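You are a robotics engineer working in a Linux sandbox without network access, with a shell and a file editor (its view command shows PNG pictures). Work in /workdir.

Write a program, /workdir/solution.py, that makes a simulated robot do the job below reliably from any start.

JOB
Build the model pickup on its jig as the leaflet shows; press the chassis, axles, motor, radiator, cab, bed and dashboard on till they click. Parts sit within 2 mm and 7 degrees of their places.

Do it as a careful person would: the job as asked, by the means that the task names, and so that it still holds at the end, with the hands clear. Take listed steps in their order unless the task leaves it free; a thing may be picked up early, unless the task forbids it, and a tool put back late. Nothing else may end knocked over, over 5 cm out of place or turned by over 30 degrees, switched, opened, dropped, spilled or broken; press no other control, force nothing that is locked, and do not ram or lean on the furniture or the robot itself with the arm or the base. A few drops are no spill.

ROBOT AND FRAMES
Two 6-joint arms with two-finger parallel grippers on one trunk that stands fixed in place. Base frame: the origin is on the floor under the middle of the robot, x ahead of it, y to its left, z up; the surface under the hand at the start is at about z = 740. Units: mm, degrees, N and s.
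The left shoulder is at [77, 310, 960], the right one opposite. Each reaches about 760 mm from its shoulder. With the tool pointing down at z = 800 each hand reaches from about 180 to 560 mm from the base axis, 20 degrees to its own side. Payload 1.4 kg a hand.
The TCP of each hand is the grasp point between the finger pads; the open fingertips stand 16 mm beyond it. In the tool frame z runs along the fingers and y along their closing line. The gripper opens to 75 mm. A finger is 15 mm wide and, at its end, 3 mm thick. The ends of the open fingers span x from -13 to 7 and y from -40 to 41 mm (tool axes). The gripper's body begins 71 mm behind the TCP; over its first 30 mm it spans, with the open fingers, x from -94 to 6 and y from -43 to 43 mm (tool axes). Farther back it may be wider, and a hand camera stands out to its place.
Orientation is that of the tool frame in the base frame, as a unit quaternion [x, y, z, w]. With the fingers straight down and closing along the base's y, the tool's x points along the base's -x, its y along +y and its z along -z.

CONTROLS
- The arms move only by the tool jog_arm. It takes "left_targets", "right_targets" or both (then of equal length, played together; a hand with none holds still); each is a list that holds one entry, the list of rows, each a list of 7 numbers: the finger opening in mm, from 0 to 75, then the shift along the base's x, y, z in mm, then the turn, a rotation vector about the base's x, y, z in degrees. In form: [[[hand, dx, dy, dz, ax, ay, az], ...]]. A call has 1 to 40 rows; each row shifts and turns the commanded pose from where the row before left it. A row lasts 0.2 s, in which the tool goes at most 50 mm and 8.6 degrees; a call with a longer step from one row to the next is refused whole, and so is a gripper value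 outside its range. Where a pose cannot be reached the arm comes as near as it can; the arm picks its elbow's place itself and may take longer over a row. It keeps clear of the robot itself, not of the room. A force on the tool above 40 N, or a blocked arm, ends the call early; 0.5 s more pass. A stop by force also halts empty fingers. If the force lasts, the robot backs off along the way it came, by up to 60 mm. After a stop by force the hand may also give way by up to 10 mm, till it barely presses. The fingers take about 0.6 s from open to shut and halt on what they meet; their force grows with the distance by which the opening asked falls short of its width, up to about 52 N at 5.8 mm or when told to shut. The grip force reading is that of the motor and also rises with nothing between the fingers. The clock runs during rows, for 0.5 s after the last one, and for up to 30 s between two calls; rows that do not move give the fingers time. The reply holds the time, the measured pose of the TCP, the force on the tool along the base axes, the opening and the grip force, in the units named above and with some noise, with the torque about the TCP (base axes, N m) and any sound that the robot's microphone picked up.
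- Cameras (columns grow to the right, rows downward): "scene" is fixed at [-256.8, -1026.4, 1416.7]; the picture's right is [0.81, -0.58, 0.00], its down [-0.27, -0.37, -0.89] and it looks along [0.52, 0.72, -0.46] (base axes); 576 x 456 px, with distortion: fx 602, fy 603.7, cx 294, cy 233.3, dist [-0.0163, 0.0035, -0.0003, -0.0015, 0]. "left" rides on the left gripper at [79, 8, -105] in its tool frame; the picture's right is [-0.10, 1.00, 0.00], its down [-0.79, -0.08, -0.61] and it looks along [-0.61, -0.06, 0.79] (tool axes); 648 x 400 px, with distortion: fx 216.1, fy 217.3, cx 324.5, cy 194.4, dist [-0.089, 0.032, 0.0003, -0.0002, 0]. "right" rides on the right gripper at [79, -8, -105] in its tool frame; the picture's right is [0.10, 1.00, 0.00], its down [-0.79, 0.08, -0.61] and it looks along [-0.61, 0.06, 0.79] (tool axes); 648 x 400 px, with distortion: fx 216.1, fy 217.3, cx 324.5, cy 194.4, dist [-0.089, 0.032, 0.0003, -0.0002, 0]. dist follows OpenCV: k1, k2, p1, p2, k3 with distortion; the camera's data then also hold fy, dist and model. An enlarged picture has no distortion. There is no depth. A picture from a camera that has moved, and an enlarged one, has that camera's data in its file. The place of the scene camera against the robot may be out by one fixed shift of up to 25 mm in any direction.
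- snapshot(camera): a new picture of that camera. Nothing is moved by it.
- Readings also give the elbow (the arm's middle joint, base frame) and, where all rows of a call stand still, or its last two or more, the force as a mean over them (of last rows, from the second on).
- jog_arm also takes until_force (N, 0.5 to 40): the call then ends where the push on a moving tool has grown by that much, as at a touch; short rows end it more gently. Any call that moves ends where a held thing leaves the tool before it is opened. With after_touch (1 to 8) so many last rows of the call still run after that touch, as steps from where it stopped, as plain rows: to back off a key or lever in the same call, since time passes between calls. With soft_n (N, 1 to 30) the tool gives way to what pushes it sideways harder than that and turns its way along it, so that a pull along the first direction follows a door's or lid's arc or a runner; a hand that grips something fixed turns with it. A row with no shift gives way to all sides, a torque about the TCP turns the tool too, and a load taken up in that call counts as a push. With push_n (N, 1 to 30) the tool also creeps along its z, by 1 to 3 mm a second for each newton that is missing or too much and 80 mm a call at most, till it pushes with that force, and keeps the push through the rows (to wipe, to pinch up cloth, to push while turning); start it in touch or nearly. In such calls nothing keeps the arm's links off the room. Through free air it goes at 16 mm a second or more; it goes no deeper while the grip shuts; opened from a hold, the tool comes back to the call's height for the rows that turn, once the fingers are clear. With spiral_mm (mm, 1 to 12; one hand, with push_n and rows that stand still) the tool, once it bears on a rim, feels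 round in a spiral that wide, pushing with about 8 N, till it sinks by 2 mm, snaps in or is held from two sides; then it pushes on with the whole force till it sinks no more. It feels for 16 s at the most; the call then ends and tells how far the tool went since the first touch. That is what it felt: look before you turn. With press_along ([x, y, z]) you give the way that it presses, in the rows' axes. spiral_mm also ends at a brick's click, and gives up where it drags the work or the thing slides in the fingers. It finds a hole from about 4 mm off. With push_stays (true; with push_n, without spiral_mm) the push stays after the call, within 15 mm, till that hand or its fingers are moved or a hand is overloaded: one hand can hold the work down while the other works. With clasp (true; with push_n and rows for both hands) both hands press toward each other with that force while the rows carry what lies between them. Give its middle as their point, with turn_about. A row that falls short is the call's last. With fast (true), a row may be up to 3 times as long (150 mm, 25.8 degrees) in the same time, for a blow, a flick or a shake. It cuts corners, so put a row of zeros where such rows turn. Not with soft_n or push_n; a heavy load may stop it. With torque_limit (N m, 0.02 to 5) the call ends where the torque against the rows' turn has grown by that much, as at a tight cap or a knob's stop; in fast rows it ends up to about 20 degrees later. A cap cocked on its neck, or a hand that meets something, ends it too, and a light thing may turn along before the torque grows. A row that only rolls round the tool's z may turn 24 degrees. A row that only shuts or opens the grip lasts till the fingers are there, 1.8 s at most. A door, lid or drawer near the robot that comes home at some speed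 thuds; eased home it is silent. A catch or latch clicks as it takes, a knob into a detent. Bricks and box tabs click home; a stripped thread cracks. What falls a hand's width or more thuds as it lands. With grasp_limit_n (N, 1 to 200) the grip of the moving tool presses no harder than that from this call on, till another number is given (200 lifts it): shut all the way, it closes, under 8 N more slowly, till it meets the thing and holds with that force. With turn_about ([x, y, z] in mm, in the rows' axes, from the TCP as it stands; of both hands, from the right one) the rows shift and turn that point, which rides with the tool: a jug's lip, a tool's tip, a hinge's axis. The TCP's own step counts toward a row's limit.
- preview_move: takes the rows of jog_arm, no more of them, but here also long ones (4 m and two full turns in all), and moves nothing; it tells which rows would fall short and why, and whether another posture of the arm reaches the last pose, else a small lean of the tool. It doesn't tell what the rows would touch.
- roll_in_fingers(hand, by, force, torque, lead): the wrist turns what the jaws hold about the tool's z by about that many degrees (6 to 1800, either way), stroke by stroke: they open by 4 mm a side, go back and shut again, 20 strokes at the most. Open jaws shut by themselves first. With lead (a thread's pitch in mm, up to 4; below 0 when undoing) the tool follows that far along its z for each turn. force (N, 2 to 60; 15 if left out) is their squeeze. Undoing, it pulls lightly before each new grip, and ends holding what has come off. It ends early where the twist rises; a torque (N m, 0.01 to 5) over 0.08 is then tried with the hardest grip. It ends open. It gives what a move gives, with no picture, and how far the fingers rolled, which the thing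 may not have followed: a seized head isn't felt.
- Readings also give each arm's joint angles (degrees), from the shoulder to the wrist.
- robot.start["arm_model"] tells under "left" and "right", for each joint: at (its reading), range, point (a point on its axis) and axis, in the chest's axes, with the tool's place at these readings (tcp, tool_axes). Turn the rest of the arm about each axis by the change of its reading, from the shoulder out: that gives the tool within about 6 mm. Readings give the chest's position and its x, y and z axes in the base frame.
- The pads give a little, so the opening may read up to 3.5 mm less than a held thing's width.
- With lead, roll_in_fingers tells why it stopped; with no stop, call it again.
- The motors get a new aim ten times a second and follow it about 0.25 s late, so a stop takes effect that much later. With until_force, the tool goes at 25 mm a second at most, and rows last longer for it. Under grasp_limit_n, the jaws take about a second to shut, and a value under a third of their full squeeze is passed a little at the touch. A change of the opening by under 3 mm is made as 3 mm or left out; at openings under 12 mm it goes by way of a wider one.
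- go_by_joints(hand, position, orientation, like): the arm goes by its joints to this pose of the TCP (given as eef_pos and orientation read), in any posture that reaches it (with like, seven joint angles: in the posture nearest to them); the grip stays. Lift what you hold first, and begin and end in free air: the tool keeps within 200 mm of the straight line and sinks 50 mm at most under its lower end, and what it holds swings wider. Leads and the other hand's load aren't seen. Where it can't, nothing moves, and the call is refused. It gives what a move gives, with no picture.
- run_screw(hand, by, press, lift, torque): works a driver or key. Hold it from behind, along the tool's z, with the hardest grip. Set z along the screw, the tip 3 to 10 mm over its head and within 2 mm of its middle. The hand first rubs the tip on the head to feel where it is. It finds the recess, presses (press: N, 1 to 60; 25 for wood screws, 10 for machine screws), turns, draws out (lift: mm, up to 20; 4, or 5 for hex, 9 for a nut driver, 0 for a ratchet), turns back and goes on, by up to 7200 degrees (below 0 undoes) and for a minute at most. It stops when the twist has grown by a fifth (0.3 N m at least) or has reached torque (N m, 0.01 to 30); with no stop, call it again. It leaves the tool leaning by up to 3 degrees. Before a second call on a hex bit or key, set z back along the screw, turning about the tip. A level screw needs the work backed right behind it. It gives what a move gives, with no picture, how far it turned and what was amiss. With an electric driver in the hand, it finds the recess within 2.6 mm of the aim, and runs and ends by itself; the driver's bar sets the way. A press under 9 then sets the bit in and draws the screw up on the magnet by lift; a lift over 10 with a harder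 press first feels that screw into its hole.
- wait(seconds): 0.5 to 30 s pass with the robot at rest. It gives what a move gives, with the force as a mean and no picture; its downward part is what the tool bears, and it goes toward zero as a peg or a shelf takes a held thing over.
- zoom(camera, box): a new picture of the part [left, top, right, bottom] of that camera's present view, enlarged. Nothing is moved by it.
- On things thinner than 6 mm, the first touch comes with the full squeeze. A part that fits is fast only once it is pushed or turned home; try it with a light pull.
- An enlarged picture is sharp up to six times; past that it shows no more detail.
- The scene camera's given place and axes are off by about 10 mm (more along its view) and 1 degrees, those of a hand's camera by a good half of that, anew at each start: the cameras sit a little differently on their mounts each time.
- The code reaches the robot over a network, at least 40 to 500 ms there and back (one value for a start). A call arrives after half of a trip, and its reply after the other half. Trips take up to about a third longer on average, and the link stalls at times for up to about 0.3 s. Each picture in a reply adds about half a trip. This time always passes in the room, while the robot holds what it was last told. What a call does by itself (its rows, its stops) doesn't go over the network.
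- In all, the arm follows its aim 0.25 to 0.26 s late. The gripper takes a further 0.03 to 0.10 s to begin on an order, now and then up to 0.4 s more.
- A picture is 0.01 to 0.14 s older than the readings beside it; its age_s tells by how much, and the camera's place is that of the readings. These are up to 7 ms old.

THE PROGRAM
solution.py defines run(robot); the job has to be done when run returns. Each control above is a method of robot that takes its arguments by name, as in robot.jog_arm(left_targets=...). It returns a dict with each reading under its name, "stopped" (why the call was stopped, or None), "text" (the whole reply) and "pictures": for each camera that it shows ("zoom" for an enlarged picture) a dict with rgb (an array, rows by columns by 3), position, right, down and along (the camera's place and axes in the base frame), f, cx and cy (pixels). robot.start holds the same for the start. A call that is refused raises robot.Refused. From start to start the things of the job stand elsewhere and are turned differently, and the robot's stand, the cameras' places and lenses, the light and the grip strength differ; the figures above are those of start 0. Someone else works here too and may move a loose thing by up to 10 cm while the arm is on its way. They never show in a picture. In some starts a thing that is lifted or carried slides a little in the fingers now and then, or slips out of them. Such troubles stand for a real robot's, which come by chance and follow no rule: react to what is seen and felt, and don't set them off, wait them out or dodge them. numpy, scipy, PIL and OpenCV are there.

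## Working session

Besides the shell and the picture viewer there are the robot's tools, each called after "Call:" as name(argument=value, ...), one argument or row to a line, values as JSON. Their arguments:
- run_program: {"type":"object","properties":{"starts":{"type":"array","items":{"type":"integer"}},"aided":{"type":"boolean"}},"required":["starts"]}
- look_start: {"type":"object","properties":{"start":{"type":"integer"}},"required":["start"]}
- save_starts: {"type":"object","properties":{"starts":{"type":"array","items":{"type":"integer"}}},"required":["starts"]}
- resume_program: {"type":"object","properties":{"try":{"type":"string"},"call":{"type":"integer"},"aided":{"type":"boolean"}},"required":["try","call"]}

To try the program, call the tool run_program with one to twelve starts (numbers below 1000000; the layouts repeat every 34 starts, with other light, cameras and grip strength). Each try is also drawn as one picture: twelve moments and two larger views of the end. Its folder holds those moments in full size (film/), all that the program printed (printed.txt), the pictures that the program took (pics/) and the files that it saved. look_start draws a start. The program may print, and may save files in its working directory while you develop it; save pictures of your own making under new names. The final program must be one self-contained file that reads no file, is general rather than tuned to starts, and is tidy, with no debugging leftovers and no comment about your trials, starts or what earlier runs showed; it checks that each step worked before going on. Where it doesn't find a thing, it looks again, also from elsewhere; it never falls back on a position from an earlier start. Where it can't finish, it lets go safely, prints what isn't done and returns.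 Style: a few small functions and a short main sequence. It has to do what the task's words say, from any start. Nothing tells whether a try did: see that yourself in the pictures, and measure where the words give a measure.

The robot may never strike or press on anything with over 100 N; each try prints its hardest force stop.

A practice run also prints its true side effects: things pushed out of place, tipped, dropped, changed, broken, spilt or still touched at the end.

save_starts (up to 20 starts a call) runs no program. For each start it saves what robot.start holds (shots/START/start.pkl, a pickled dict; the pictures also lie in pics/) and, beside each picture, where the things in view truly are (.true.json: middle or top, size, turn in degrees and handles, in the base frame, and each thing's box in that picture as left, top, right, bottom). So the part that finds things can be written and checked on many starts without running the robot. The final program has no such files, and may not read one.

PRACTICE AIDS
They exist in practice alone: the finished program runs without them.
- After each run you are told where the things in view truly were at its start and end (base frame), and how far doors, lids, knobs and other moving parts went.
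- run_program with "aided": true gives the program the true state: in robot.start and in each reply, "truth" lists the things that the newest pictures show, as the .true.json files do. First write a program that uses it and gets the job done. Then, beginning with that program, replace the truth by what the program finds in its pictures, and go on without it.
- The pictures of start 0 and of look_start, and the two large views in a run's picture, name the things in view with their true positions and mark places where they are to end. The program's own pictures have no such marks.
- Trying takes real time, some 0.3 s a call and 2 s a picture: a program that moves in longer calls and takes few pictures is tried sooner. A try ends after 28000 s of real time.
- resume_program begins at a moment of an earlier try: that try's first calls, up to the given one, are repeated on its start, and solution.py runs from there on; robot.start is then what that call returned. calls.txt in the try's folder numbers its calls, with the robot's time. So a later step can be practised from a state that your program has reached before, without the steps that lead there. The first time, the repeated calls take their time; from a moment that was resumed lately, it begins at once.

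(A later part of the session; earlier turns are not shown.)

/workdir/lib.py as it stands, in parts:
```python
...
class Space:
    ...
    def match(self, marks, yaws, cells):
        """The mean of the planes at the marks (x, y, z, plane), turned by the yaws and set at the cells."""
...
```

```bash
cd /workdir && sed -n 302,345p runs/051_start70/log.txt | cut -c1-200; echo ...; sed -n 461,500p runs/051_start70/log.txt | cut -c1-200
```

```text
STEP 10 seat call 929 clock 1273 real 830
  inspect 86 seat True q0.71 [  37.4 -117.6   17.2] up1.00  [-0.   0.2  0.2 -0.6 -0.1  1.3] 2 views 9s 
  plan seat left w6.8 o[14, 14] -91/35>-4/35 last m67,16 3.3s
    fit 87 grasp q0.63 [ 0.4 -0.1 -0.   0.3  0.4  0.6] 
    creep grasp 2 [ 0.4 -1.1  1.3] True
    creep grasp 2 [ 0.6 -0.8  0.5] True
    creep grasp 3 [-0.1 -0.4  0.3] True
    fit 88 see_load q0.60 [ 0.9 -0.2  0.7 -0.2 -0.7  0.2] 
      straight pick across 0.1 along -6.6 (plain 0.6 2.2)
    picked 967 gap 4.9 held [ 0.3  0.6 -0.4 -0.7 -0.3  0.2]
    fit 89 see_load q0.75 [ 0.8 -0.2  0.3  0.   3.6  0.3] 
    fit 90 see_truck q0.74 [ 0.4  0.1  0.  -0.  -0.  -0.2] at slot [0.2 0.2] 
    creep enter 1 [-0.6  0.1  1. ] True
    creep enter 4 [-0.1  0.2  1.7] True
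    push push_home 989 F0:5.3/1(-0.1,-0.6) F5:0.3/6(-1.4,0.3) F10:-0.4/11(-2.2,0.2) F0:5.7/-0(1.5,-1.4) eased 5.7
    fit 91 push_home q0.57 [-0.  -0.8  1.9  0.6 -0.4  0.8] 
    push push_home 998 F10:5.0/12(0.3,-1.4) F0:7.4/-1(1.7,-1.5) eased 7.4
    fit 92 push_home q0.56 [-0.1 -1.3 -3.6  0.9  0.4 -1. ] 
      straight let_go across 2.5 along -4.3 (plain 3.1 1.7)
    fit 93 see_truck q0.69 [ 0.5  0.   0.   0.  -0.  -0.2] at slot [0.4 0.1] 
    fit 94 height_in q0.61 [ 0.1 -0.5  2.2  0.5 -0.4 -0.4] 
    likeliest 3 q0.30 (199,-29,68) up1.00 | q0.22 (200,-30,71) up1.00
    likeliest 4 q0.61 (211,-30,71) up0.90 | q0.27 (199,-29,71) up1.00 | q0.18 (200,-30,71) up1.00
    likeliest 3 q0.69 (212,-30,71) up0.90 | q0.13 (211,-30,71) up0.88 | q0.03 (172,-17,10) up-0.00 | q0.00 (172,-23,10) up-0.00
  inspect 95 seat True q0.69 [212.2 -30.4  71.6] up0.90 ASKEW [ 2.7 -1.9  4.6 -0.1 26.3  0.3] 3 views 37s 
  MISHAP 1057 it is not in its place ['is_home', 'height_in']
  inspect 96 seat True q0.68 [211.8 -30.4  70.3] up0.92 ASKEW [ 0.6 -0.1 -1.8 -0.2 -3.5 -0.2] 2 views 9s 
  plan seat right w6.8 o[14, 14] -4/22>-5/45 last m18,63 0.1s
    fit 97 grasp q0.71 [ 0.2  0.7  0.1  0.2  0.1 -0.4] 
    creep grasp 2 [-0.3  0.5  0.7] True
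    creep grasp 1 [-0.7  1.2  0.1] True
    creep grasp 1 [ 0.1  0.5 -1.2] True
    fit 98 see_load q0.57 [ 0.1  0.3  0.1  0.1 -0.1 -0.4] 
      straight pick across 0.8 along 0.9 (plain 0.4 3.5)
    picked 1085 gap 4.9 held [ 0.6  0.3 -2.8  0.   0.1  0.5]
    fit 99 see_load q0.58 [ 1.7 -0.1  1.  -0.1  6.1  0.6] 
    fit 100 see_truck q0.72 [-0.1  0.1  0.   0.  -0.  -0.1] at slot [-0.1  0.2] 
    creep enter 2 [0.3 0.3 1.6] True
    creep enter 2 [ 0.   0.2 -0. ] True
    push push_home 1099 F0:4.8/1(0.2,0.3) F5:-1.1/3(-0.8,0.9) F10:-3.0/12(-1.9,0.6) F0:-0.2/-1(0.7,1.0) eased -0.2
    fit 101 push_home qnan [ 0.3 -0.1  0.   0.4  0.   0.5] 
      straight let_go across 4.6 along -2.7 (plain 3.7 -2.6)
    fit 102 see_truck q0.68 [-0.  0.  0.  0.  0. -0.] at slot [-0.  0.] 
    fit 103 height_in q0.60 [-0.1  0.3 -1.  -0.8 -0.1 -0.8] 
...
STEP 16 roll bar call 1415 clock 1924 real 1231
  inspect 144 roll bar True q0.70 [ -16.7 -165.9   17.7] up1.00  [  -0.1    0.7    0.9    0.4    1.1 -179.1] 2 views 7s 
  plan roll bar right w5.4 o[14, 14] 96/21>0/20 last m40,19 1.4s
    fit 145 grasp q0.67 [-0.  -0.8 -0.1 -0.1  0.5 -0.1] 
    creep grasp 1 [ 1.2 -1.8  0.9] True
    creep grasp 1 [-1.9  0.1 -0.1] True
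    creep grasp 4 [0.6 0.3 0.7] True
    fit 146 see_load q0.63 [-0.1  0.2  0.2  0.1 -0.7  1.1] 
      straight pick across 2.6 along -4.9 (plain 4.2 -2.2)
    picked 1441 gap 4.6 held [ 0.1  0.   0.3  0.3 -0.1 -1.3]
    fit 147 see_load q0.68 [-1.  -0.1  2.4 -0.2 -1.8 -0.2] 
    fit 148 see_truck q0.69 [ 0.6  0.2  0.  -0.  -0.  -0.1] at slot [0.5 0.2] 
    creep enter 4 [ 0.2 -0.1 -0.6] True
    creep enter 7 [-0.5  0.2 -1. ] True
      1449 creep rows 7 dt 2.0 aim [29.3 59.6 39.3 61.5 99.5 33.4] lead [ 0.52  0.06 -0.88  0.17  0.15  0.68] off [-0.2 -5.7 -3.9] F [ 4.2  1.5 -0.2]
      1450 creep rows 6 dt 1.9 aim [29.4 59.5 39.3 61.4 99.4 33.2] lead [ 0.53 -0.39 -0.01 -0.31  0.16  0.72] off [ 0.4 -5.5 -3.9] F [ 4.1  1.3 -0.2]
      1452 creep rows 5 dt 2.0 aim [29.4 58.5 44.3 57.1 99.4 33.2] lead [ 0.5  -0.66  0.37 -0.74  0.19  0.72] off [-0.4 -5.6 -4.7] F [7.2 4.6 0.4]
      1453 creep rows 6 dt 1.9 aim [29.4 58.4 44.5 56.9 99.4 33.2] lead [ 0.5   0.05 -0.01 -0.2   0.11  0.7 ] off [ 1.4 -4.8  0.2] F [2.8 1.2 1.5]
      1454 creep rows 6 dt 1.9 aim [29.4 58.8 44.4 57.1 99.4 33.2] lead [ 0.46  0.63 -0.61  0.27  0.07  0.79] off [ 1.7 -4.4  2.8] F [0.4 0.7 1. ]
      1455 creep rows 6 dt 1.9 aim [29.2 59.3 44.  57.5 99.3 33.2] lead [ 0.43  0.59 -1.08  0.41  0.    0.79] off [ 0.4 -5.   0.1] F [1.1 1.4 1. ]
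      1456 creep rows 6 dt 1.9 aim [29.2 59.4 43.5 57.7 99.2 33.3] lead [ 0.41  0.69 -1.32  0.49 -0.06  0.79] off [-0.  -5.2 -0.1] F [2.  0.8 0. ]
      1457 creep rows 6 dt 1.8 aim [29.2 59.6 43.2 57.8 99.2 33.3] lead [ 0.48  0.56 -0.34 -0.02  0.23  0.84] off [ 1.3 -4.3  3.2] F [1.  2.  0.7]
      1458 creep rows 6 dt 1.9 aim [29.2 59.5 43.7 57.6 99.4 33.3] lead [ 0.52  0.31 -0.36 -0.1   0.29  0.79] off [ 0.7 -4.8  0.8] F [3.8 2.7 1. ]
    push push_home 1462 F0:3.3/1(-0.6,-0.1) F5:2.3/4(-1.4,0.1) F10:1.6/9(-2.1,0.3) F0:7.3/-2(-0.4,0.5) eased 7.3
    fit 149 push_home q0.71 [ 0.2  0.1  7.3  1.3  0.7 -1. ] 
      straight enter across 1.1 along -0.1 (plain 4.3 3.2)
    fit 150 see_load q0.65 [-0.8 -0.1  0.8 -0.  -1.5 -0.1] 
    fit 151 see_truck q0.70 [ 0.3  0.2  0.  -0.  -0.  -0.1] at slot [0.2 0.2] 
    creep enter 5 [0.5 0.4 1.5] True
    creep enter 7 [1.2 0.4 5.7] False
      1475 creep rows 9 dt 2.5 aim [29.2 64.5 29.7 67.3 98.8 33.1] lead [ 0.56  0.91 -1.7   0.87  0.47  0.79] off [ 1.  -4.5  0.4] F [-7.7 -5.2 -1.9]
      1476 creep rows 9 dt 2.5 aim [29.  65.  29.  67.8 98.8 33.1] lead [ 0.4   0.42 -0.53  0.43  0.28  0.65] off [ 1.9 -2.9  1.4] F [ 1.4  1.  -0.1]
      1478 creep rows 5 dt 2.0 aim [28.7 62.5 37.8 62.  98.6 33. ] lead [ 0.32  0.63 -1.41  0.94  0.27  0.6 ] off [ 0.6 -2.7 -0.8] F [-4.3 -2.2 -1. ]
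      1479 creep rows 6 dt 1.8 aim [28.6 62.6 37.3 62.3 98.7 33. ] lead [ 0.34  0.38 -1.36  0.96  0.36  0.62] off [ 0.4 -2.7 -2.8] F [5.4 2.5 0.5]
      1480 creep rows 7 dt 2.1 aim [28.6 62.5 37.1 62.4 98.7 33. ] lead [ 0.18  0.5  -1.56  0.93  0.51  0.59] off [-1.1 -1.3 -2.7] F [-8.9 -5.6 -1.3]
      1481 creep rows 6 dt 1.9 aim [28.5 62.6 36.9 62.5 98.9 33. ] lead [ 0.31  0.59 -1.06  0.35  0.36  0.73] off [-0.6 -3.   0.2] F [4.3 2.2 1.4]
      1482 creep rows 6 dt 1.9 aim [28.7 62.6 37.1 62.1 98.8 33. ] lead [ 0.38  0.38 -0.39 -0.16  0.27  0.82] off [-0.1 -3.8  1.4] F [2.  2.9 1.7]
      1483 creep rows 6 dt 1.9 aim [28.8 62.5 37.6 61.7 98.7 33.1] lead [ 0.26  1.38 -1.27  0.57  0.11  0.75] off [ 0.8 -2.5  6.5] F [-5.4 -3.5  1.9]
      1484 creep rows 6 dt 1.9 aim [28.6 63.1 37.3 62.  98.6 33.1] lead [ 0.32  1.51 -0.78  0.23  0.05  0.82] off [ 1.8 -2.9 10. ] F [4.6 2.7 4.3]
      straight enter across 1.3 along -6.0 (plain 4.1 4.8)
```

```bash
cd /workdir && cat > dev/eased.py <<'E'
import glob,re,collections,sys
import numpy as np
D=collections.defaultdict(list)
for f in sorted(sum((glob.glob('/workdir/runs/%s_start*/log.txt'%r) for r in sys.argv[1:]),[])):
    kind=None
    for l in open(f):
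        m=re.match(r'STEP \d+ (.*) call',l)
        if m: kind=m.group(1)
        m=re.match(r'\s+push (\w+) \d+ (.*) eased (\S+)',l)
        if m and m.group(1)=='push_home':
            h=[float(x) for x in re.findall(r'F\d+:(-?[\d.]+)/',m.group(2))]
            D[kind].append((h[-2],float(m.group(3))))
for k,v in D.items():
    v=np.array(v);print(k,len(v),'pushed',np.percentile(v[:,0],[0,10,50,90,100]).round(1),'eased',np.percentile(v[:,1],[0,10,50,90,100]).round(1),'rise',np.percentile(v[:,1]-v[:,0],[0,10,50,90,100]).round(1))
E
python dev/eased.py 044 045 046 049 051; cat src/07_kinds.py
```

```text
chassis 6 pushed [-3.  -2.   1.   1.4  1.6] eased [-0.1 -0.   0.4  1.2  1.5] rise [-1.6 -1.4 -0.4  3.   4.5]
axle 12 pushed [-1.3 -0.5  0.6  1.8  2. ] eased [0.1 0.2 0.2 0.8 0.9] rise [-1.5 -1.4 -0.2  0.8  1.5]
wheel 33 pushed [-2.8 -2.3 -0.8  0.2  0.3] eased [-1.3 -1.1 -0.1  0.7  1.2] rise [-0.3  0.2  0.9  1.5  2.5]
motor 6 pushed [-0.4 -0.2  1.2  2.1  2.2] eased [-0.2 -0.1  0.4  1.   1. ] rise [-2.1 -1.6 -1.   0.7  0.8]
radiator 6 pushed [0.7 0.9 1.5 2.  2.3] eased [0.5 0.5 1.  1.8 2. ] rise [-1.1 -1.  -0.7  0.5  0.8]
cab 6 pushed [-3.3 -1.6  0.6  2.1  2.4] eased [0.  0.1 0.4 0.6 0.7] rise [-2.1 -1.8 -0.2  2.2  3.7]
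seat 19 pushed [-3.  -1.1  0.2  1.3  5. ] eased [-0.2  0.2  0.9  4.3  7.4] rise [0.1 0.3 1.3 2.7 6.1]
dashboard 6 pushed [-2.  -1.2  0.   1.2  2.1] eased [-1.3 -0.8  0.   0.4  0.4] rise [-1.8 -1.4 -0.4  1.3  2.4]
windshield 13 pushed [-1.5 -1.2  0.   0.4  0.7] eased [-0.5  0.1  1.3  5.9  6.7] rise [0.1 0.3 1.7 6.  6.8]
bed 6 pushed [-4.9 -3.4  0.6  2.1  2.5] eased [0.1 0.2 0.4 0.9 0.9] rise [-2.4 -1.9  0.1  4.1  5.8]
tank 10 pushed [-1.1  0.3  0.6  1.6  1.8] eased [0.2 0.4 1.  2.1 2.2] rise [-1.1 -0.3  0.3  1.6  1.8]
roll bar 10 pushed [-1.4 -0.7  0.4  1.3  1.6] eased [-0.2 -0.1  1.   4.1  7.3] rise [-0.5 -0.4  1.1  3.6  5.7]
bumper 20 pushed [-1.5 -0.1  0.4  1.3  1.5] eased [0.  0.2 0.9 2.5 4.6] rise [-1.2 -0.5  0.6  1.5  4.7]


# ---------------------------------------------------------------- kinds of things and how they can lie

ONE_WAY, TWO_WAYS = spin(2, [0]), spin(2, [0, 180])
ROUND = (spin(1, np.arange(0, 360, 15)) @ TWO_WAYS[:, None]).reshape(-1, 4, 4)


@dataclass(eq=False)
class Kind:
    """A kind of thing. The turns leave it as it is; a grip is (closing axis, width, cost, places between the pads)."""
    name: str
    shape: Shape
    count: int = 1
    turns: np.ndarray = field(default_factory=lambda: ONE_WAY)
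    grips: tuple = ()

    @cached_property
    def weight_middle(self):
        return np.average(self.shape.middles, 0, [solid.hull.volume for solid in self.shape.solids])

    @cached_property
    def rests(self):
        """Its poses at rest on a flat top, upright first, each with the tilt at which it topples."""
        hull, middle, found = ConvexHull(self.shape.corners), self.weight_middle, []
        for down in np.r_[[-Z], np.unique(hull.equations[:, :3].round(3), axis=0)]:
            rest = pose(rotation=Rotation.align_vectors([-Z], [down])[0].as_matrix())
            corners = apply(rest, self.shape.outline)
            rest[:3, 3] = -np.r_[apply(rest, middle)[:2], corners[:, 2].min()]
            corners = apply(rest, self.shape.outline)
            foot = cv2.convexHull(corners[corners[:, 2] < 0.25, :2].astype(np.float32))
            found.append((rest, np.degrees(np.arctan2(cv2.pointPolygonTest(foot, (0, 0), True), apply(rest, middle)[2]))))
        rests = found[:1]
        for rest, steadiness in sorted(found[1:], key=lambda item: -item[1]) if self.grips else ():
            if steadiness > 7 and all(((other @ self.turns)[:, 2, :3] @ rest[2, :3]).max() < 0.95 for other, _ in rests):
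                rests.append((rest, steadiness))
        return rests


JIG = Kind("jig", jig_shape())
RACK = Kind("rack", rack_shape(), turns=TWO_WAYS)
LEAFLET = Kind("leaflet", leaflet_shape())
CHASSIS = Kind("chassis", chassis_shape(), grips=((Y, 43.6, 0, (0, 0, 6)), (Y, 43.6, 2, (-20, 0, 6), (20, 0, 6)),
                                                  (Y, 7.6, 4, (-13, 18, 5), (-13, -18, 5)), (X, 11.7, 4, (7.85, 0, 5))))
AXLE = Kind("axle", axle_shape(), 2, TWO_WAYS, ((X, 11.8, 0, (0, 0, 6)), (X, 11.8, 1, (0, -10, 6), (0, 10, 6)), (Z, 9.8, 1, (0, 0, 4.9))))
WHEEL = Kind("wheel", wheel_shape(), 4, ROUND, ((X, 46, 0, (0, 0, 0)),))
MOTOR = Kind("motor", motor_shape(), grips=((X, 41.6, 0, (0, 0, 20)), (Y, 43, 5, (0, 0, 17))))
RADIATOR = Kind("radiator", radiator_shape(), grips=((X, 9.1, 0, (0, 0, 30)), (Y, 35.6, 1, (0, 0, 9), (0, 0, 13), (3, 0, 8)),
                                                     (Z, 40.8, 4, (0, 0, 20.4))))
CAB = Kind("cab", cab_shape(), grips=((Y, 60, 0, (0, 0, 18)), (X, 65.8, 2, (0, 0, 20)), (X, 2.7, 3, (-31.5, 0, 21)),
                                      (X, 18.1, 3, (23.9, 0, 21))))
SEAT = Kind("seat", seat_shape(), 2, grips=((turn((0, -5.5, 0)) @ X, 6.8, 0, (-10, 0, 28.5)), (X, 23.8, 3, (0, 0, 7)),
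                                            (Y, 22, 1, (-10, 0, 28.5), (-9, 0, 18), (0, 0, 7)), (Z, 12.5, 3, (4, 0, 6.2))))
DASHBOARD = Kind("dashboard", dashboard_shape(), grips=((Y, 57.2, 0, (0, 0, 6)), (X, 17.6, 0.5, (0, -3, 6), (0, -9, 6))))
WINDSHIELD = Kind("windshield", windshield_shape(), 1, TWO_WAYS, ((X, 11.6, 0, (0, 0, 5.3)), (Y, 53.2, 1, (0, 0, 5.3)),
                                                                  (Y, 52.6, 4, (0, 0, 14))))
BED = Kind("bed", bed_shape(), grips=((Y, 56, 0, (0, 0, 20)), (Y, 56, 1, (15, 0, 20)), (X, 59.8, 1, (0, 0, 18)),
                                      (X, 2.9, 3, (-28.4, 0, 22))))
TANK = Kind("tank", tank_shape(), 1, TWO_WAYS, ((Y, 38, 0, (0, 0, 17.5)), (X, 20.6, 1, (0, 0, 17.5))))
ROLL_BAR = Kind("roll bar", roll_bar_shape(), 1, TWO_WAYS, ((Y, 45.4, 0, (0, 0, 27), (0, 0, 17)), (X, 5.4, 2, (0, -15, 37), (0, 15, 37)),
                                                            (X, 13, 2, (0, 0, 5.5))))
BUMPER = Kind("bumper", bumper_shape(), 2, grips=((X, 11.6, 0, (0, 0, 6)), (Y, 66, 1, (0, 0, 6), (4, 0, 6)), (Z, 11.4, 1, (0, 0, 5.7)),
                                                  (X, 14.7, 6, (1.55, -20, 6), (1.55, 20, 6))))
PARTS = [CHASSIS, AXLE, WHEEL, MOTOR, RADIATOR, CAB, SEAT, DASHBOARD, WINDSHIELD, BED, TANK, ROLL_BAR, BUMPER]


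@dataclass(eq=False)
class Slot:
    """A part's place on the jig. It slides in along an axis by the depth; at the spot a finger can press it home."""
    jig: object
    kind: Kind
    on_jig: np.ndarray
    spot: tuple
    clicks: bool = False
    axis: np.ndarray = field(default_factory=lambda: Z)
    depth: float = 6
    part: object = None
    clicked: bool = False
    presses: int = 0

    @property
    def place(self):
        return self.jig.pose @ self.on_jig

    @property
    def way(self):
        """The direction in which its part comes off."""
        return self.jig.pose[:3, :3] @ self.axis

    @property
    def from_above(self):
        return self.axis[2] > 0.5

    def around(self, angles):
        """Directions across its way."""
        return Rotation.align_vectors([self.way], [Z])[0].apply(spin(2, angles)[..., :3, 0])

    @property
    def forces(self):
        """The steps by which the push on its part rises. Sideways the jig stands only a light one."""
        return (7, 10, 15, 20, 25, 30, 34) if self.clicks else (5, 10) if self.from_above else (2.5, 2.5, 4)


def leaflet_steps(jig):
    """The slots on the jig, in the leaflet's order."""
    chassis = pose((0, 0, 32.1))
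    cab, bed = chassis @ pose((-13, 0, 10)), chassis @ pose((-79, 0, 10))
    return [Slot(jig, *step) for step in (
        (CHASSIS, chassis, (-10, 18, 10), True),
        *((AXLE, chassis @ pose((x, 0, 10)), (0, 0, 9.8), True) for x in (98, -88)),
        *((WHEEL, chassis @ pose((x, 42 * side, 15.3)), (0, 8.2 * side, 0), False, side * Y, 16) for x in (98, -88) for side in (1, -1)),
        (MOTOR, chassis @ pose((47, 0, 10)), (0, 0, 38), True),
        (RADIATOR, chassis @ pose((81, 0, 10)), (0, 0, 40.8), True),
        (CAB, cab, (0, 0, 9.2), True),
        *((SEAT, cab @ pose((-15, y, 9.1)), (3, 0, 12.5)) for y in (13.5, -13.5)),
        (DASHBOARD, cab @ pose((24, 0, 28)), (0, 0, 10), True),
        (WINDSHIELD, cab @ pose((24, 0, 38)), (0, 0, 31.1)),
        (BED, bed, (3, 0, 16.2), True),
        (TANK, bed @ pose((-11, 0, 16.3)), (0, 0, 30.1)),
        (ROLL_BAR, bed @ pose((18, 0, 16.3)), (0, 0, 45.9)),
        *((BUMPER, chassis @ spin(2, yaw) @ pose((117, 0, 10)), (0, 0, 11.4)) for yaw in (0, 180)))]
```

```bash
cd /workdir && cat src/05_arm.py
```

```text
# ---------------------------------------------------------------- the arms

CAMERA_MOUNT = {1: pose((79.1, -7.9, -104.6), turn((-30.57, -27.72, 81.05))),
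                -1: pose((79.1, 7.9, -104.6), turn((-28.45, -31.36, 91.71)))}
OPEN = 75
STIFFNESS, FLEX = 1000 * np.array([80, 80, 80, 10, 10, 10]), 0.22


class Mishap(Exception):
    """Something did not go as planned."""


def turning(axes, levers):
    """The steps, as columns, of points at the ends of levers that turn by a degree about axes."""
    return np.swapaxes(np.concatenate([np.radians(np.cross(axes, levers)), axes + 0 * levers], -1), -1, -2)


class Calibration:
    """Maps an arm's readings to true poses in the world, learnt from the camera's sights of the grid.

    Its values: the shoulder's pose (6), the joints' zeros (6), their give under gravity (6), their
    backlash (6) and the camera's seat on its mount (6). The joints make up for the shift that their
    zeros give the TCP in the home posture.
    """
    USUAL = np.r_[np.zeros(12), 0, 0.05, 0, 0.45, 0.4, 0, -0.13, 0, 0, 0, -0.04, 0, np.zeros(6)]
    DOUBT = np.r_[200, 200, 6, 1, 1, 1, 1, 1, 1, 3, 2, 2, 1e-3, 0.06, 0.06, 0.2, 0.5, 1e-3,
                  0.03, 0.01, 0.01, 0.01, 0.02, 0.02, 5, 5, 5, 0.6, 0.6, 0.6]
    SCATTER = np.diag([0.4, 0.4, 0.25, 0.06, 0.06, 0.07]) ** 2
    HOME = np.array([0, 6, 100, 74, 90, 0])

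    def __init__(self, side):
        self.side, self.values, self.sights = side, self.USUAL.copy(), []
        self.spread, home = np.diag(self.DOUBT ** 2), links(side, self.HOME)
        self.making_up = -self.jacobian(home, home[-1][:3, 3]) * np.c_[[1, 1, 1, 0, 0, 0]]
        self.update_frames()

    def update_frames(self):
        self.base = moved(pose(shoulder(self.side) - (260, 0, MAT_HEIGHT)), self.values[:6]) @ pose(-shoulder(self.side))
        self.zeros, self.backlash = self.values[6:12], self.values[18:24]
        self.shift, self.mount = self.making_up[:3] @ self.zeros, moved(CAMERA_MOUNT[self.side], self.values[24:])

    def jacobian(self, frames, point):
        """The step of a point of the hand for a degree of each joint."""
        axes = np.stack([frame[..., :3, k] * (self.side if k != 1 else 1) for frame, k in zip(frames, (2, 1, 1, 1, 0, 2))], -2)
        return turning(axes, point[..., None, :] - np.stack([frame[..., :3, 3] for frame in frames[:6]], -2))

    def effects(self, q, slack):
        """How the zeros, the give and the backlash turn the joints away from their readings."""
        frames, loads = links(self.side, np.maximum(q, (-np.inf, -np.inf, 25, -np.inf, -np.inf, -np.inf))), 0
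        for link, middle, weight in ((1, (0, 0, 132), 12), (2, (-50, 0, 130), 10), (3, (0, 0, 50), 4), (5, (0, 0, 70), 10)):
            rise = self.jacobian(frames, (frames[link] @ (*middle, 1))[..., :3])[..., 2, :]
            loads = loads - np.degrees(rise) * weight / 1000 * (np.arange(6) <= link)
        zeros = np.eye(6) + np.linalg.solve(self.jacobian(frames, frames[-1][..., :3, 3]) + 1e-6 * np.eye(6), self.making_up)
        return np.concatenate([zeros, np.eye(6) * loads[..., None], np.eye(6) * (slack + 0 * q)[..., None]], -1)

    def tool(self, q, slack):
        return self.base @ links(self.side, q + self.effects(q, slack) @ self.values[6:24])[-1]

    def linear(self, q, effects):
        """Camera poses for the readings, and how they change with the values."""
        frames = [self.base @ frame for frame in links(self.side, q + effects @ self.values[6:24])]
        camera = frames[-1] @ self.mount
        base, seat = np.tile(np.eye(6), (2, len(q), 1, 1))
        base[:, :, 3:] = turning(np.eye(3), camera[:, None, :3, 3] - apply(self.base, shoulder(self.side)))
        seat[:, :3, :3] = seat[:, 3:, 3:] = frames[-1][:, :3, :3]
        return camera, np.concatenate([base, self.jacobian(frames, camera[:, :3, 3]) @ effects, seat], 2)

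    def doubt(self, q, slack):
        """Covariance of the camera's pose as told by a reading."""
        jacobian = self.linear(q[None], self.effects(q, slack)[None])[1][0]
        return jacobian @ self.spread @ jacobian.T + self.SCATTER

    def learn(self, q, slack, camera, spread):
        self.sights.append((q, self.effects(q, slack), camera, np.linalg.inv(spread + self.SCATTER)))
        q, effects, seen, weight = map(np.array, zip(*self.sights))
        for _ in range(3 if len(q) < 20 else 1):
            told, jacobian = self.linear(q, effects)
            error = step_to(told, seen)[..., None]
            surprise = (np.swapaxes(error, 1, 2) @ weight @ error) if len(q) > 8 else 0
            weighted = np.swapaxes(jacobian, 1, 2) @ (weight / np.sqrt(1 + surprise / 20))
            self.spread = np.linalg.inv((weighted @ jacobian).sum(0) + np.diag(self.DOUBT ** -2))
            self.values += self.spread @ ((weighted @ error).sum(0)[:, 0] - (self.values - self.USUAL) / self.DOUBT ** 2)
            self.update_frames()


class Arm:
    """One arm, moved to poses of the world."""

    def __init__(self, robot, name):
        self.robot, self.name, self.side = robot, name, 1 if name == "right" else -1
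        self.q, self.slack, self.clicks, self.mat = None, np.zeros(6), 0, np.log([90, 80, 120], dtype=np.float32)
        self.forget()
        self.note(robot.start)
        self.camera_as_told = apply(inv(self.reading), robot.start["pictures"][name]["position"])
        self.aim, self.adrift, self.opening = self.reading, True, OPEN
        self.load, self.load_in_view, self.load_gap = None, None, 0

    def forget(self):
        """Begins its calibration anew."""
        self.calibration, self.last_sight = Calibration(self.side), (np.zeros(6), np.zeros(6))

    def call(self, control, **arguments):
        """Works a control of the robot and takes note of what it heard and read."""
        reply = getattr(self.robot, control)(**arguments)
        self.clicks += sum(line.startswith("heard") and "snap" in line for line in reply["text"].splitlines())
        if self.name + "_eef_pos" in reply:
            self.note(reply)
        return reply

    def note(self, reply):
        self.reading = pose(reply[self.name + "_eef_pos"], Rotation.from_quat(reply[self.name + "_orientation"]).as_matrix())
        q = joints_for(self.side, self.reading)
        if self.q is not None:
            self.slack = np.clip(self.slack + (q - self.q) / 0.14, -1, 1)
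        self.q, self.gap, self.reply = q, reply[self.name + "_finger_gap"], reply
        self.force = np.array(reply.get(self.name + "_mean force", reply[self.name + "_ft_force"]))

    def remainder(self, q):
        """What the calibration left unexplained in the last sight; it holds only near that posture."""
        seen_at, step = self.last_sight
        return step * np.exp(-norm(q - seen_at) ** 2 / 25 ** 2)

    @property
    def tool(self):
        return moved(self.calibration.tool(self.q, self.slack), self.remainder(self.q))

    @property
    def held(self):
        """The load's pose in the tool's frame. It is kept in the camera's, in which it was seen."""
        return self.calibration.mount @ self.load_in_view

    def hold(self, load, held):
        self.load, self.load_in_view, self.load_gap = load, inv(self.calibration.mount) @ held, self.gap

    def release(self):
        """Gives up the load where it is."""
        self.load.pose, self.load = self.tool @ self.held, None

    def rough_joints(self, tools):
        return joints_for(self.side, moved(inv(self.calibration.base) @ tools, -self.calibration.shift)) - self.calibration.zeros

    def joints(self, tools):
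        """The joint readings at which the tool has these poses, backlash left aside."""
        q = rough = self.rough_joints(tools)
        for _ in range(3):
            q = q + (rough - self.rough_joints(self.calibration.tool(q, 0))).clip(-4, 4)
        return q

    def exact_joints(self, tool):
        q = self.joints(moved(tool, -self.remainder(self.rough_joints(tool))))
        way = q - (self.q + self.calibration.backlash * self.slack)
        return q - self.calibration.backlash * np.where(abs(way) > 0.03, np.sign(way), self.slack)

    def margin(self, tools):
        """How far the joints, as read and as they truly stand, are from their stops in these poses."""
        read, true = self.rough_joints(tools), joints_for(self.side, inv(self.calibration.base) @ tools)
        return np.min([joint_margin(read), joint_margin(true), read[..., 2] - STRETCHED - norm(self.calibration.shift)], 0)

    def shapes(self):
        """The hand and its load, each with its pose in the tool's frame."""
        return [(hand_shape(round(max(self.gap, self.opening))), pose())] + ([(self.load.kind.shape, self.held)] if self.load else [])

    def raised(self, q, height, share):
        """The posture with the hand and its load at least at a height, and a share of the way to where it has most play."""
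        tool = self.calibration.tool(q, 0)
        way = (apply(self.calibration.base, (330, -230 * self.side, 900)) - tool[:3, 3]) * (1, 1, 0)
        lowest = min(apply(tool @ held, shape.outline)[:, 2].min() for shape, held in self.shapes())
        step = share * way + Z * max(0, height - lowest)
        return self.joints(moved(tool, step)) if step.any() else q

    def play(self, aims):
        """Runs through commanded poses of the base frame; tells whether the arm kept up with them."""
        for first in range(0, len(aims), 40):
            path = np.array([self.aim, *aims[first:first + 40]])
            rows = np.c_[np.full(len(path) - 1, self.opening), step_to(path[:-1], path[1:])]
            reply = self.call("jog_arm", **{self.name + "_targets": [rows.round(4).tolist()]})
            stopped = reply["stopped"] or "short" in reply["text"]
            self.aim, self.adrift = (self.reading, True) if stopped else (path[-1], self.adrift)
            if self.load and self.gap < max(self.load_gap - 5, self.load_gap / 2):
                name = self.load.kind.name
                self.release()
                raise Mishap(f"the {name} slipped out of the fingers")
            if stopped:
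                return False
        return True

    def anchor(self):
        """After a stop the commanded pose is known only roughly; this sets it anew. Needs free air."""
        if self.adrift:
            try:
                reply = self.call("go_by_joints", hand=self.name, position=self.aim[:3, 3].tolist(), like=self.reply[self.name + "_joint angles"],
                                  orientation=Rotation.from_matrix(self.aim[:3, :3]).as_quat().tolist())
            except self.robot.Refused:
                return
            self.adrift = bool(reply["stopped"])

    def through(self, postures, rest=1, stride=40):
        """Moves by the joints through the postures, in rows of at most the stride."""
        aims, start = [], joints_for(self.side, self.aim)
        for goal in postures:
            count = 1
            while True:
                path = links(self.side, np.linspace(start, goal, count + 1))[-1]
                steps = step_to(path[:-1], path[1:])
                need = max(norm(steps[:, :3], axis=1).max() / stride, norm(steps[:, 3:], axis=1).max() / 8.3)
                if need <= 1:
                    break
                count = max(count + 1, int(count * need))
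            aims, start = aims + list(path[1:]), goal
        return self.play(aims + aims[-1:] * rest)

    def straight(self, goal, stride=15, rest=1):
        """Moves in a straight line to a pose. The aim stays as far ahead as it is, unless the hand is held up."""
        start = self.tool
        step = step_to(start, goal)
        count = int(norm(step[:3]) / 30) + 1
        between = [self.joints(moved(start, step * k / count)) for k in range(1, count)]
        self.through(np.array([*between, self.exact_joints(goal)]) + self.lead * (not self.held_up), rest, stride)

    @property
    def lead(self):
        """How far the joints' aim is ahead of them, which is what their friction takes."""
        return joints_for(self.side, self.aim) - self.q

    @property
    def held_up(self):
        """Whether the hand lags farther behind its aim than friction makes it."""
        return norm(step_to(self.aim, self.reading)[:3]) > 16

    def creep(self, goal, way, across, along):
        """Goes on against the way to a pose nearby; while it misses by more than so much across and along
        the way, it backs up and comes again, unless something holds it up. Tells whether it got near."""
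        run_up = self.joints(moved(goal, 10 * way)) - self.joints(goal)
        for gain, shares in ((1, (0.2, 0)), *[(0.6, (1, 0.6, 0.3, 0))] * 6):
            aim = joints_for(self.side, self.aim) + gain * (self.exact_joints(goal) - self.q)
            self.through([aim + share * run_up for share in shares], stride=6)
            miss = step_to(self.tool, goal)[:3]
            held_up = miss @ way < -3 and step_to(self.aim, self.reading)[:3] @ way > 10
            if held_up or norm(np.cross(miss, way)) < across and abs(miss @ way) < along:
                break
        return norm(miss) < 4

    def pushing(self, q, force, point):
        """The aim at which the soft joints, held up in a posture, push with a force at a point."""
        frames = [self.calibration.base @ frame for frame in links(self.side, q)]
        torque = np.degrees(force @ self.calibration.jacobian(frames, point - self.calibration.base[:3, :3] @ self.calibration.shift)[:3])
        return q + np.degrees(torque / STIFFNESS)

    def grip(self, opening):
        self.opening = opening
        self.play([self.aim])

    def look(self):
        """A wide picture. The grid in it corrects the camera's pose and teaches the calibration."""
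        for _ in range(3):
            picture = self.call("snapshot", camera=self.name)["pictures"][self.name]
            if norm(apply(self.reading, self.camera_as_told) - picture["position"]) < 0.9:
                break
            self.call("wait", seconds=0.5)
        view = View(picture, self.tool @ self.calibration.mount)
        doubt = np.sqrt(np.diag(self.calibration.doubt(self.q, self.slack)))
        fit = camera_from_grid(view, (2 * doubt[2], 2 * doubt[3:].max()))
        view.hand = [(jaws_shape(round(self.gap)), self.tool)]
        view.mat = self.mat = mat_colour(view.rgb, self.mat)
        if fit is None:
            return view
        told, view.camera = view.camera, fit[0]
        shift = cells_off(view) if doubt[:2].max() > 3.5 else np.zeros(2)
        view.camera = told if shift is None else moved(view.camera, -np.r_[shift, 0])
        if shift is None or (abs(step_to(told, view.camera)) > 6 * np.hypot(doubt, np.sqrt(np.diag(fit[1])))).any():
            view.camera = told
            return view
        self.calibration.learn(self.q, self.slack, view.camera, fit[1])
        tool = self.calibration.tool(self.q, self.slack)
        told, scatter = tool @ self.calibration.mount, 4 * Calibration.SCATTER
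        view.camera = moved(told, scatter @ np.linalg.solve(scatter + fit[1], step_to(told, view.camera)))
        self.last_sight = self.q, step_to(tool, view.camera @ inv(self.calibration.mount))
        view.sure, view.hand = True, [(jaws_shape(round(self.gap)), self.tool)]
        return view

    def enlarge(self, view, pixels):
        """An enlarged picture that holds some pixels of the wide view that was just taken."""
        pixels = np.clip(pixels, 0, view.size)
        low, high = pixels.min(0), pixels.max(0)
        half = view.size / 2 * np.clip(((high - low) / view.size).max(), 1 / 6, 1)
        middle = np.clip((low + high) / 2, half, view.size - half)
        box = np.r_[middle - half, middle + half].round().astype(int).tolist()
        close = View(self.call("zoom", camera=self.name, box=box)["pictures"]["zoom"], view.camera)
        close.sure, close.hand, close.mat = view.sure, view.hand, view.mat
        return close
```

```bash
cd /workdir && sed -n '266,274p;300,345p' runs/051_start82/log.txt | cut -c1-220; echo ...; grep -n "STEP\|MISHAP\|stock\|NONE\|NUDGE\|aside\|REVIEW\|not home\|PRESS\|PUSH" runs/051_start82/log.txt | cut -c1-160 | tail -32
```

```text
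    fit 85 height_in q0.79 [-0.   0.5  0.4 -0.5 -0.   0.1] 
STEP 11 seat call 922 clock 1186 real 776
    likeliest 2 q0.03 (210,181,17) up1.00 | q-0.04 (212,180,17) up1.00
    likeliest 4 q0.26 (270,134,23) up-0.99 | q0.26 (275,126,26) up-0.40 | q-0.04 (213,180,17) up1.00 | q-0.03 (210,180,16) up1.00
  inspect 86 seat False q0.66 [213.5 181.2  17.1] up1.00  [0. 0. 0. 0. 0. 0.] 4 views 22s 
  stock 88 look_around 21s missing [] clutter 12007 seat q75 (287,139) suspects 
  inspect 88 seat True q0.75 [287.4 139.   17.4] up1.00  [-0.2 -0.2 -0.4 -0.2  0.1  0.1] 2 views 8s 
  plan seat left w6.8 o[8, 14] -81/25>-2/25 last m50,46 2.3s
    fit 89 grasp q0.65 [ 0.3 -0.  -0.1  0.2  0.2  0.5] 
    fit 96 height_in q0.73 [ 0.1  0.5 -0.9  0.  -0.   0.6] 
STEP 12 dashboard call 1045 clock 1335 real 874
  inspect 97 dashboard True q0.60 [  30.9 -200.5    8.1] up1.00  [-0.1  0.7  0.4 -0.8  1.3 -0. ] 2 views 8s 
  plan dashboard NONE 6.8s
  plan dashboard NONE 6.0s
  plan dashboard NONE 6.8s
  aside dashboard NONE
  NUDGE dashboard left -75/48 [-0.5 -0.5 -0.7] [  -3.7 -176.4   17.5] [ 47.  -17.1   0. ] 1s
      straight nudge across 1.4 along 0.0 (plain 3.4 -3.9)
    creep nudge 1 [ 0.8 -1.  -0.2] True
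      straight nudge across 4.5 along -2.8 (plain 2.1 0.8)
      straight nudge across 3.3 along 1.6 (plain 3.0 0.0)
      straight let_go across 4.1 along -1.1 (plain 6.5 0.0)
  inspect 98 dashboard True q0.66 [  61.2 -212.9    8.4] up1.00  [-7.3  1.4  0.2  0.2 -1.3 -2.5] 2 views 7s 
  plan dashboard right w57.2 o[14, 14] 72/10>0/10 regrip [  89.7 -179.8] m49,47 6.8s
    fit 99 grasp q0.62 [ 0.2  0.2 -0.1  0.1 -0.2  0.4] 
    creep grasp 2 [-0.4  2.2  1.5] True
    creep grasp 1 [-0.9 -0.3 -0.9] True
    creep grasp 2 [ 0.1 -0.1  0.5] True
    fit 100 see_load q0.54 [-0.1  0.2 -0.2 -0.5  0.2 -0.4] 
      straight pick across 3.1 along -2.2 (plain 3.1 -0.4)
    picked 1087 gap 57.3 held [-0.6  0.2  0.2 -0.1  0.2  0.3]
    fit 101 see_load q0.63 [ 0.7 -0.1 -1.7  0.   2.2 -0.2] 
      straight set_down across 2.4 along -0.4 (plain 3.4 -2.7)
    creep set_down 3 [0.5 1.8 0.5] True
      straight set_down across 0.2 along 0.4 (plain 1.5 -3.0)
      straight let_go across 1.2 along -3.6 (plain 2.4 -2.4)
  inspect 102 dashboard True q0.64 [  94.7 -178.1    8.4] up1.00  [-1.8 -0.3  0.   0.   0.4  0.1] 2 views 6s 
  inspect 103 dashboard True q0.59 [  94.4 -178.3    8.9] up1.00  [ 0.  -0.2  0.3  0.1 -2.2  0.1] 2 views 8s 
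  plan dashboard left w57.2 o[14, 14] -1/2>-90/0 last m30,29 1.0s
    fit 104 grasp q0.55 [ 0.1  0.5 -0.1 -0.1  0.5 -0.2] 
    creep grasp 1 [ 1.4 -0.7  0.9] True
    creep grasp 1 [-0.7 -1.   0.9] True
    creep grasp 3 [-0.1 -0.3 -0.7] True
    fit 105 see_load q0.50 [ 0.9 -0.3  0.6 -0.5  0.7 -0.7] 
      straight pick across 1.5 along -6.7 (plain 4.3 -7.0)
    picked 1126 gap 57.3 held [-2.1 -0.1 -2.5  0.5  0.6  0.7]
    fit 106 see_load q0.61 [-0.  -1.4 -1.2  4.6  0.3  0.4] 
    fit 107 see_truck q0.70 [ 0.1 -0.4  0.  -0.  -0.  -0.1] at slot [ 0.2 -0.4] 
    creep enter 3 [0.4 0.7 0.7] True
    creep enter 4 [-0.3  0.1 -0.7] True
    push push_on 1154 F0:5.8/1(-1.0,0.7) F7:5.8/8(-1.6,0.8) F7:5.9/7(-1.6,0.6) F7:5.9/9(-1.3,0.8) F0:5.9/-1(-1.2,0.8) eased 5.9
      straight enter across 2.2 along -2.6 (plain 5.0 -6.9)
    fit 108 see_load q0.60 [-0.1 -0.1 -0.2  0.3  0.1  0.1] 
    fit 109 see_truck q0.70 [ 0.1 -0.2  0.  -0.  -0.  -0. ] at slot [ 0.1 -0.2] 
    creep enter 3 [-0.7 -0.  -0.3] True
...
215:STEP 9 cab call 804 clock 1030 real 680
231:STEP 10 seat call 842 clock 1088 real 713
267:STEP 11 seat call 922 clock 1186 real 776
271:  stock 88 look_around 21s missing [] clutter 12007 seat q75 (287,139) suspects 
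301:STEP 12 dashboard call 1045 clock 1335 real 874
303:  plan dashboard NONE 6.8s
304:  plan dashboard NONE 6.0s
305:  plan dashboard NONE 6.8s
306:  aside dashboard NONE
307:  NUDGE dashboard left -75/48 [-0.5 -0.5 -0.7] [  -3.7 -176.4   17.5] [ 47.  -17.1   0. ] 1s
393:STEP 13 windshield call 1274 clock 1683 real 1121
415:STEP 14 bed call 1360 clock 1796 real 1184
436:  not home bed
437:  PRESS bed right 135/0 [-0.  0. -1.] 2s
442:STEP 15 tank call 1431 clock 1914 real 1251
471:STEP 16 roll bar call 1482 clock 1977 real 1297
490:STEP 17 bumper call 1524 clock 2032 real 1334
511:STEP 18 bumper call 1580 clock 2104 real 1387
547:REVIEW call 1728
558:  not home wheel
573:STEP 6 wheel call 1884 clock 2463 real 1627
578:  not home wheel
579:  PUSH IN right 0/10 (60, 60) 8s
596:  not home wheel
615:STEP 5 wheel call 2064 clock 2700 real 1779
618:STEP 18 bumper call 2067 clock 2700 real 1781
622:  stock 220 look_around 30s missing [] clutter 12007 bumper q68 (218,-208) up-0.03 suspects 
662:  not home wheel
680:STEP 5 wheel call 2358 clock 3069 real 2003
685:  not home wheel
686:  PUSH IN left 0/30 (60, 60) 22s
720:REVIEWED []
```

```bash
cd /workdir && sed -n '511,625p' runs/051_start82/log.txt | grep -v likeliest | cut -c1-200
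```

```text
STEP 18 bumper call 1580 clock 2104 real 1387
  inspect 160 bumper True q0.72 [  9.  253.1   7.4] up1.00  [-0.   0.7 -0.8  0.3 -0.4  0.4] 2 views 5s 
  plan bumper left w66.0 o[9, 9] 27/20>90/20 regrip [ 75.  195.4] m37,26 11.2s
    fit 161 grasp q0.70 [ 0.1 -0.5  0.1 -0.3  0.3  0.1] 
    creep grasp 1 [-0.5  0.5  0.1] True
    creep grasp 2 [-0.5 -0.9  0. ] True
    creep grasp 1 [ 0.5 -0.6  0.1] True
    fit 162 see_load q0.72 [-1.  -0.8  0.   0.   0.3  0.1] 
      straight pick across 1.4 along -3.2 (plain 7.6 -6.4)
    picked 1604 gap 65.1 held [ 0.8 -0.3 -0.4 -0.1  0.5 -0.2]
    fit 163 see_load q0.69 [ 0.  -0.1  0.4  0.7 -0.  -0. ] 
      straight set_down across 1.3 along -0.6 (plain 9.3 0.4)
    creep set_down 1 [ 0.4  0.  -0.5] True
      straight set_down across 0.1 along -1.7 (plain 9.1 2.4)
      straight let_go across 3.1 along -3.9 (plain 6.6 -3.3)
  inspect 164 bumper True q0.69 [ 75.9 192.9   8.2] up1.00  [ 0.1 -0.2  0.  -0.2 -0.2  0.3] 2 views 11s 
  inspect 165 bumper True q0.75 [ 75.8 192.9   8.2] up1.00  [-0.1  0.1 -0.   0.7  0.1 -0.2] 2 views 10s 
  plan bumper left w66.0 o[9, 9] -89/10>-90/10 last m26,27 0.7s
    fit 166 grasp q0.61 [ 0.4 -0.3 -0.1 -0.5 -0.1  0.2] 
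    creep grasp 2 [0.9 0.6 1.8] True
    creep grasp 1 [0.7 0.2 1.1] True
    creep grasp 4 [ 0.4  0.5 -0.8] True
    fit 167 see_load q0.62 [-0.3 -0.8  0.5 -0.5 -0.1 -0.2] 
      straight pick across 2.7 along -3.9 (plain 7.2 -6.1)
    picked 1674 gap 65.1 held [-1.7 -0.4 -1.3 -0.1 -0.6  0.2]
    fit 168 see_load q0.72 [-0.  -0.6 -0.6 -1.3 -0.1 -0.1] 
    fit 169 see_truck q0.69 [ 0.5 -0.3  0.  -0.  -0.   0. ] at slot [ 0.5 -0.3] 
    creep enter 5 [-0.3  0.1 -1. ] True
    creep enter 3 [ 0.4 -0.1  0.8] True
    push push_home 1702 F0:4.2/1(-0.7,0.2) F5:0.5/4(-1.2,0.2) F10:0.1/10(-1.3,0.3) F0:1.5/-0(0.0,0.1) eased 1.5
    fit 170 push_home q0.57 [-0.3 -0.2  1.8 -0.4 -0.1 -0.3] 
    push push_home 1711 F10:0.1/11(-1.1,0.3) F0:0.7/1(-0.4,0.4) eased 0.7
    fit 171 push_home qnan [0. 0. 0. 0. 0. 0.] 
      straight let_go across 1.8 along -5.9 (plain 8.1 -8.0)
    fit 172 see_truck q0.67 [-0.3 -0.3  0.  -0.  -0.  -0.1] at slot [-0.6 -0.3] 
    fit 173 height_in q0.59 [-0.2  0.  -0.3 -0.3 -0.2  0. ] 
REVIEW call 1728
  inspect 174 wheel True q0.76 [172.8  98.2  47.4] up1.00 ASKEW [-0.6  0.1 -0.1  0.  -0.1 -0.4] 3 views 17s 
    fit 175 see_truck q0.64 [-0.9  0.1  0.   0.  -0.  -0.4] at slot [-0.2 -0.2] 
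    fit 176 height_in q0.82 [-0.1 -0.2  0.  -0.1  0.   0.1] 
  inspect 177 wheel True q0.82 [172.7 -88.   47.6] up1.00 ASKEW [ 0.1 -0.3  0.1 -1.9  0.   0.4] 3 views 12s 
    fit 178 see_truck q0.75 [ 0.5  0.1  0.  -0.  -0.   0.2] at slot [0.7 0.2] 
    fit 179 height_in q0.81 [2.6 0.5 0.1 0.  0.1 0.1] 
  inspect 180 wheel True q0.76 [259.7 -87.3  47.2] up1.00 ASKEW [ 2.7  0.6 -0.3 -0.4  0.5 -0.5] 3 views 11s 
  not home wheel
  inspect 181 seat True q0.68 [201.4 -28.6  68.6] up1.00 ASKEW [-0.  -0.1 -0.3 -0.7 -0.6  1. ] 3 views 18s 
    fit 182 see_truck q0.69 [ 0.3 -0.1  0.  -0.  -0.   0. ] at slot [ 0.3 -0.1] 
    fit 183 height_in q0.69 [-0.1  0.4 -0.3 -0.2  0.2 -0.5] 
    fit 184 see_truck q0.68 [ 0.3  0.   0.   0.  -0.   0.2] at slot [0.2 0. ] 
    fit 185 height_in q0.70 [-0.6  0.1  1.   0.2 -0.4  0.5] 
    fit 186 see_truck q0.68 [ 0.1 -0.3  0.  -0.   0.  -0.2] at slot [-0.2 -0.3] 
    fit 187 height_in q0.62 [-0.7  0.4  0.6  0.1 -0.  -0.1] 
    fit 188 see_truck q0.70 [ 0.  -0.1  0.  -0.  -0.  -0.1] at slot [-0.1 -0.1] 
    fit 189 height_in q0.71 [-0.8  0.4  0.5  0.3 -0.1 -0. ] 
  inspect 190 bumper True q0.73 [215.3 119.   50.3] up1.00 ASKEW [-0.6  0.3 -0.  -1.   0.   0.2] 3 views 14s 
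  inspect 191 bumper True q0.70 [ 215.3 -118.2   50.2] up1.00 ASKEW [ 0.1  0.6 -0.2  1.9 -0.1 -0.1] 3 views 12s 
STEP 6 wheel call 1884 clock 2463 real 1627
    fit 192 see_truck q0.74 [-0.2  0.3  0.  -0.  -0.   0. ] at slot [-0.2  0.3] 
    fit 193 height_in q0.82 [ 2.1  0.6  0.1  0.   0.3 -0.3] 
  inspect 194 wheel True q0.76 [259.7 -87.3  47.2] up1.00 ASKEW [ 2.5  0.6 -0.4  1.9  0.4 -0.6] 3 views 11s 
  not home wheel
  PUSH IN right 0/10 (60, 60) 8s
    fit 195 grasp q0.82 [-0.5  0.7 -0.1 -0.  -0.2 -0.3] 
    creep grasp 1 [ 0.7 -0.4  0.7] True
    creep grasp 1 [ 0.2 -0.6 -0.7] True
    creep grasp 1 [-1.   0.1 -0.1] True
    fit 196 see_load q0.86 [ 0.2 -0.1  0.1  0.   0.2  0.1] 
    push push_home 1909 F2:-0.2/10(1.6,-0.0) F4:-2.3/-3(1.2,-1.0) F0:0.2/2(1.4,-0.3) eased 0.2
    fit 197 push_home q0.88 [ 0.7  0.5 -0.4  0.1  0.4 -0.2] 
      straight let_go across 2.7 along -7.1 (plain 3.9 -4.9)
    fit 198 see_truck q0.71 [-0.2  0.1 -0.   0.  -0.  -0. ] at slot [-0.3  0.1] 
    fit 199 height_in q0.79 [ 1.1  0.5 -0.3 -0.3 -0.5  0.1] 
  inspect 200 wheel True q0.76 [172.7  98.7  47. ] up1.00 ASKEW [-0.9  0.4 -0.5 -1.7 -0.2 -0.3] 3 views 17s 
    fit 201 see_truck q0.68 [0.1 0.1 0.  0.  0.  0.1] at slot [-0.   0.2] 
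    fit 202 height_in q0.74 [ 0.1  0.1 -0.1  0.1  0.2  0.1] 
  inspect 203 wheel True q0.88 [171.5 -88.   47.8] up1.00 ASKEW [-1.7 -0.4  0.2  1.1 -0.1  0.3] 3 views 17s 
  not home wheel
  inspect 204 wheel True q0.73 [257.7 -87.7  47.8] up1.00 ASKEW [ 0.6  0.1  0.2 -1.6  0.2  0.3] 3 views 11s 
    fit 205 see_truck q0.67 [-0.4  0.   0.  -0.  -0.  -0.1] at slot [-0.4  0. ] 
    fit 206 height_in q0.80 [-0.2 -0.1 -0.2 -1.3  0.  -0.3] 
    fit 207 see_truck q0.64 [-0.2 -0.   0.  -0.  -0.   0.1] at slot [-0.1  0. ] 
    fit 208 height_in q0.85 [-0.1 -0.2 -0.2 -1.2  0.1 -0.1] 
  inspect 209 windshield True q0.62 [215.   11.4  96.2] up1.00 ASKEW [-0.1  0.2  0.4  0.2 -0.1  0.3] 5 views 20s 
    fit 210 see_truck q0.68 [-0.1 -0.2  0.  -0.  -0.   0.1] at slot [ 0.1 -0.2] 
    fit 211 height_in q0.71 [-0.1 -0.4  0.6 -2.1 -0.2  0.1] 
    fit 212 see_truck q0.68 [-0.1 -0.3  0.  -0.  -0.   0.1] at slot [-0.  -0.3] 
    fit 213 height_in q0.76 [-0.2 -0.  -0.3  0.5 -0.6 -0.2] 
  inspect 214 bumper True q0.77 [215.1 119.1  50.5] up1.00 ASKEW [ 0.2  0.5  0.   0.1 -0.  -0.1] 3 views 11s 
  inspect 215 bumper False q0.70 [ 215.  -118.6   50.6] up1.00 ASKEW [0. 0. 0. 0. 0. 0.] 5 views 19s 
STEP 5 wheel call 2064 clock 2700 real 1779
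    fit 216 see_truck q0.71 [-0.3  0.3  0.  -0.  -0.   0.1] at slot [-0.2  0.2] 
    fit 217 height_in q0.85 [-1.2 -0.4 -0.2  0.2  0.4  0.2] 
STEP 18 bumper call 2067 clock 2700 real 1781
  inspect 218 bumper False q0.70 [ 215.  -118.6   50.6] up1.00 ASKEW [0. 0. 0. 0. 0. 0.] 4 views 12s 
  stock 220 look_around 30s missing [] clutter 12007 bumper q68 (218,-208) up-0.03 suspects 
  inspect 220 bumper True q0.74 [ 218.2 -207.5    7.6] up0.01  [-0.2  0.6 -0.4  2.   0.2  0.3] 2 views 7s 
  plan bumper right w11.4 o[14, 14] 3/10>30/10 regrip [ 137.9 -335.1] m59,36 12.0s
    fit 221 grasp q0.65 [ 0.1  0.4 -0.   1.5 -0.5  0.1] 
```

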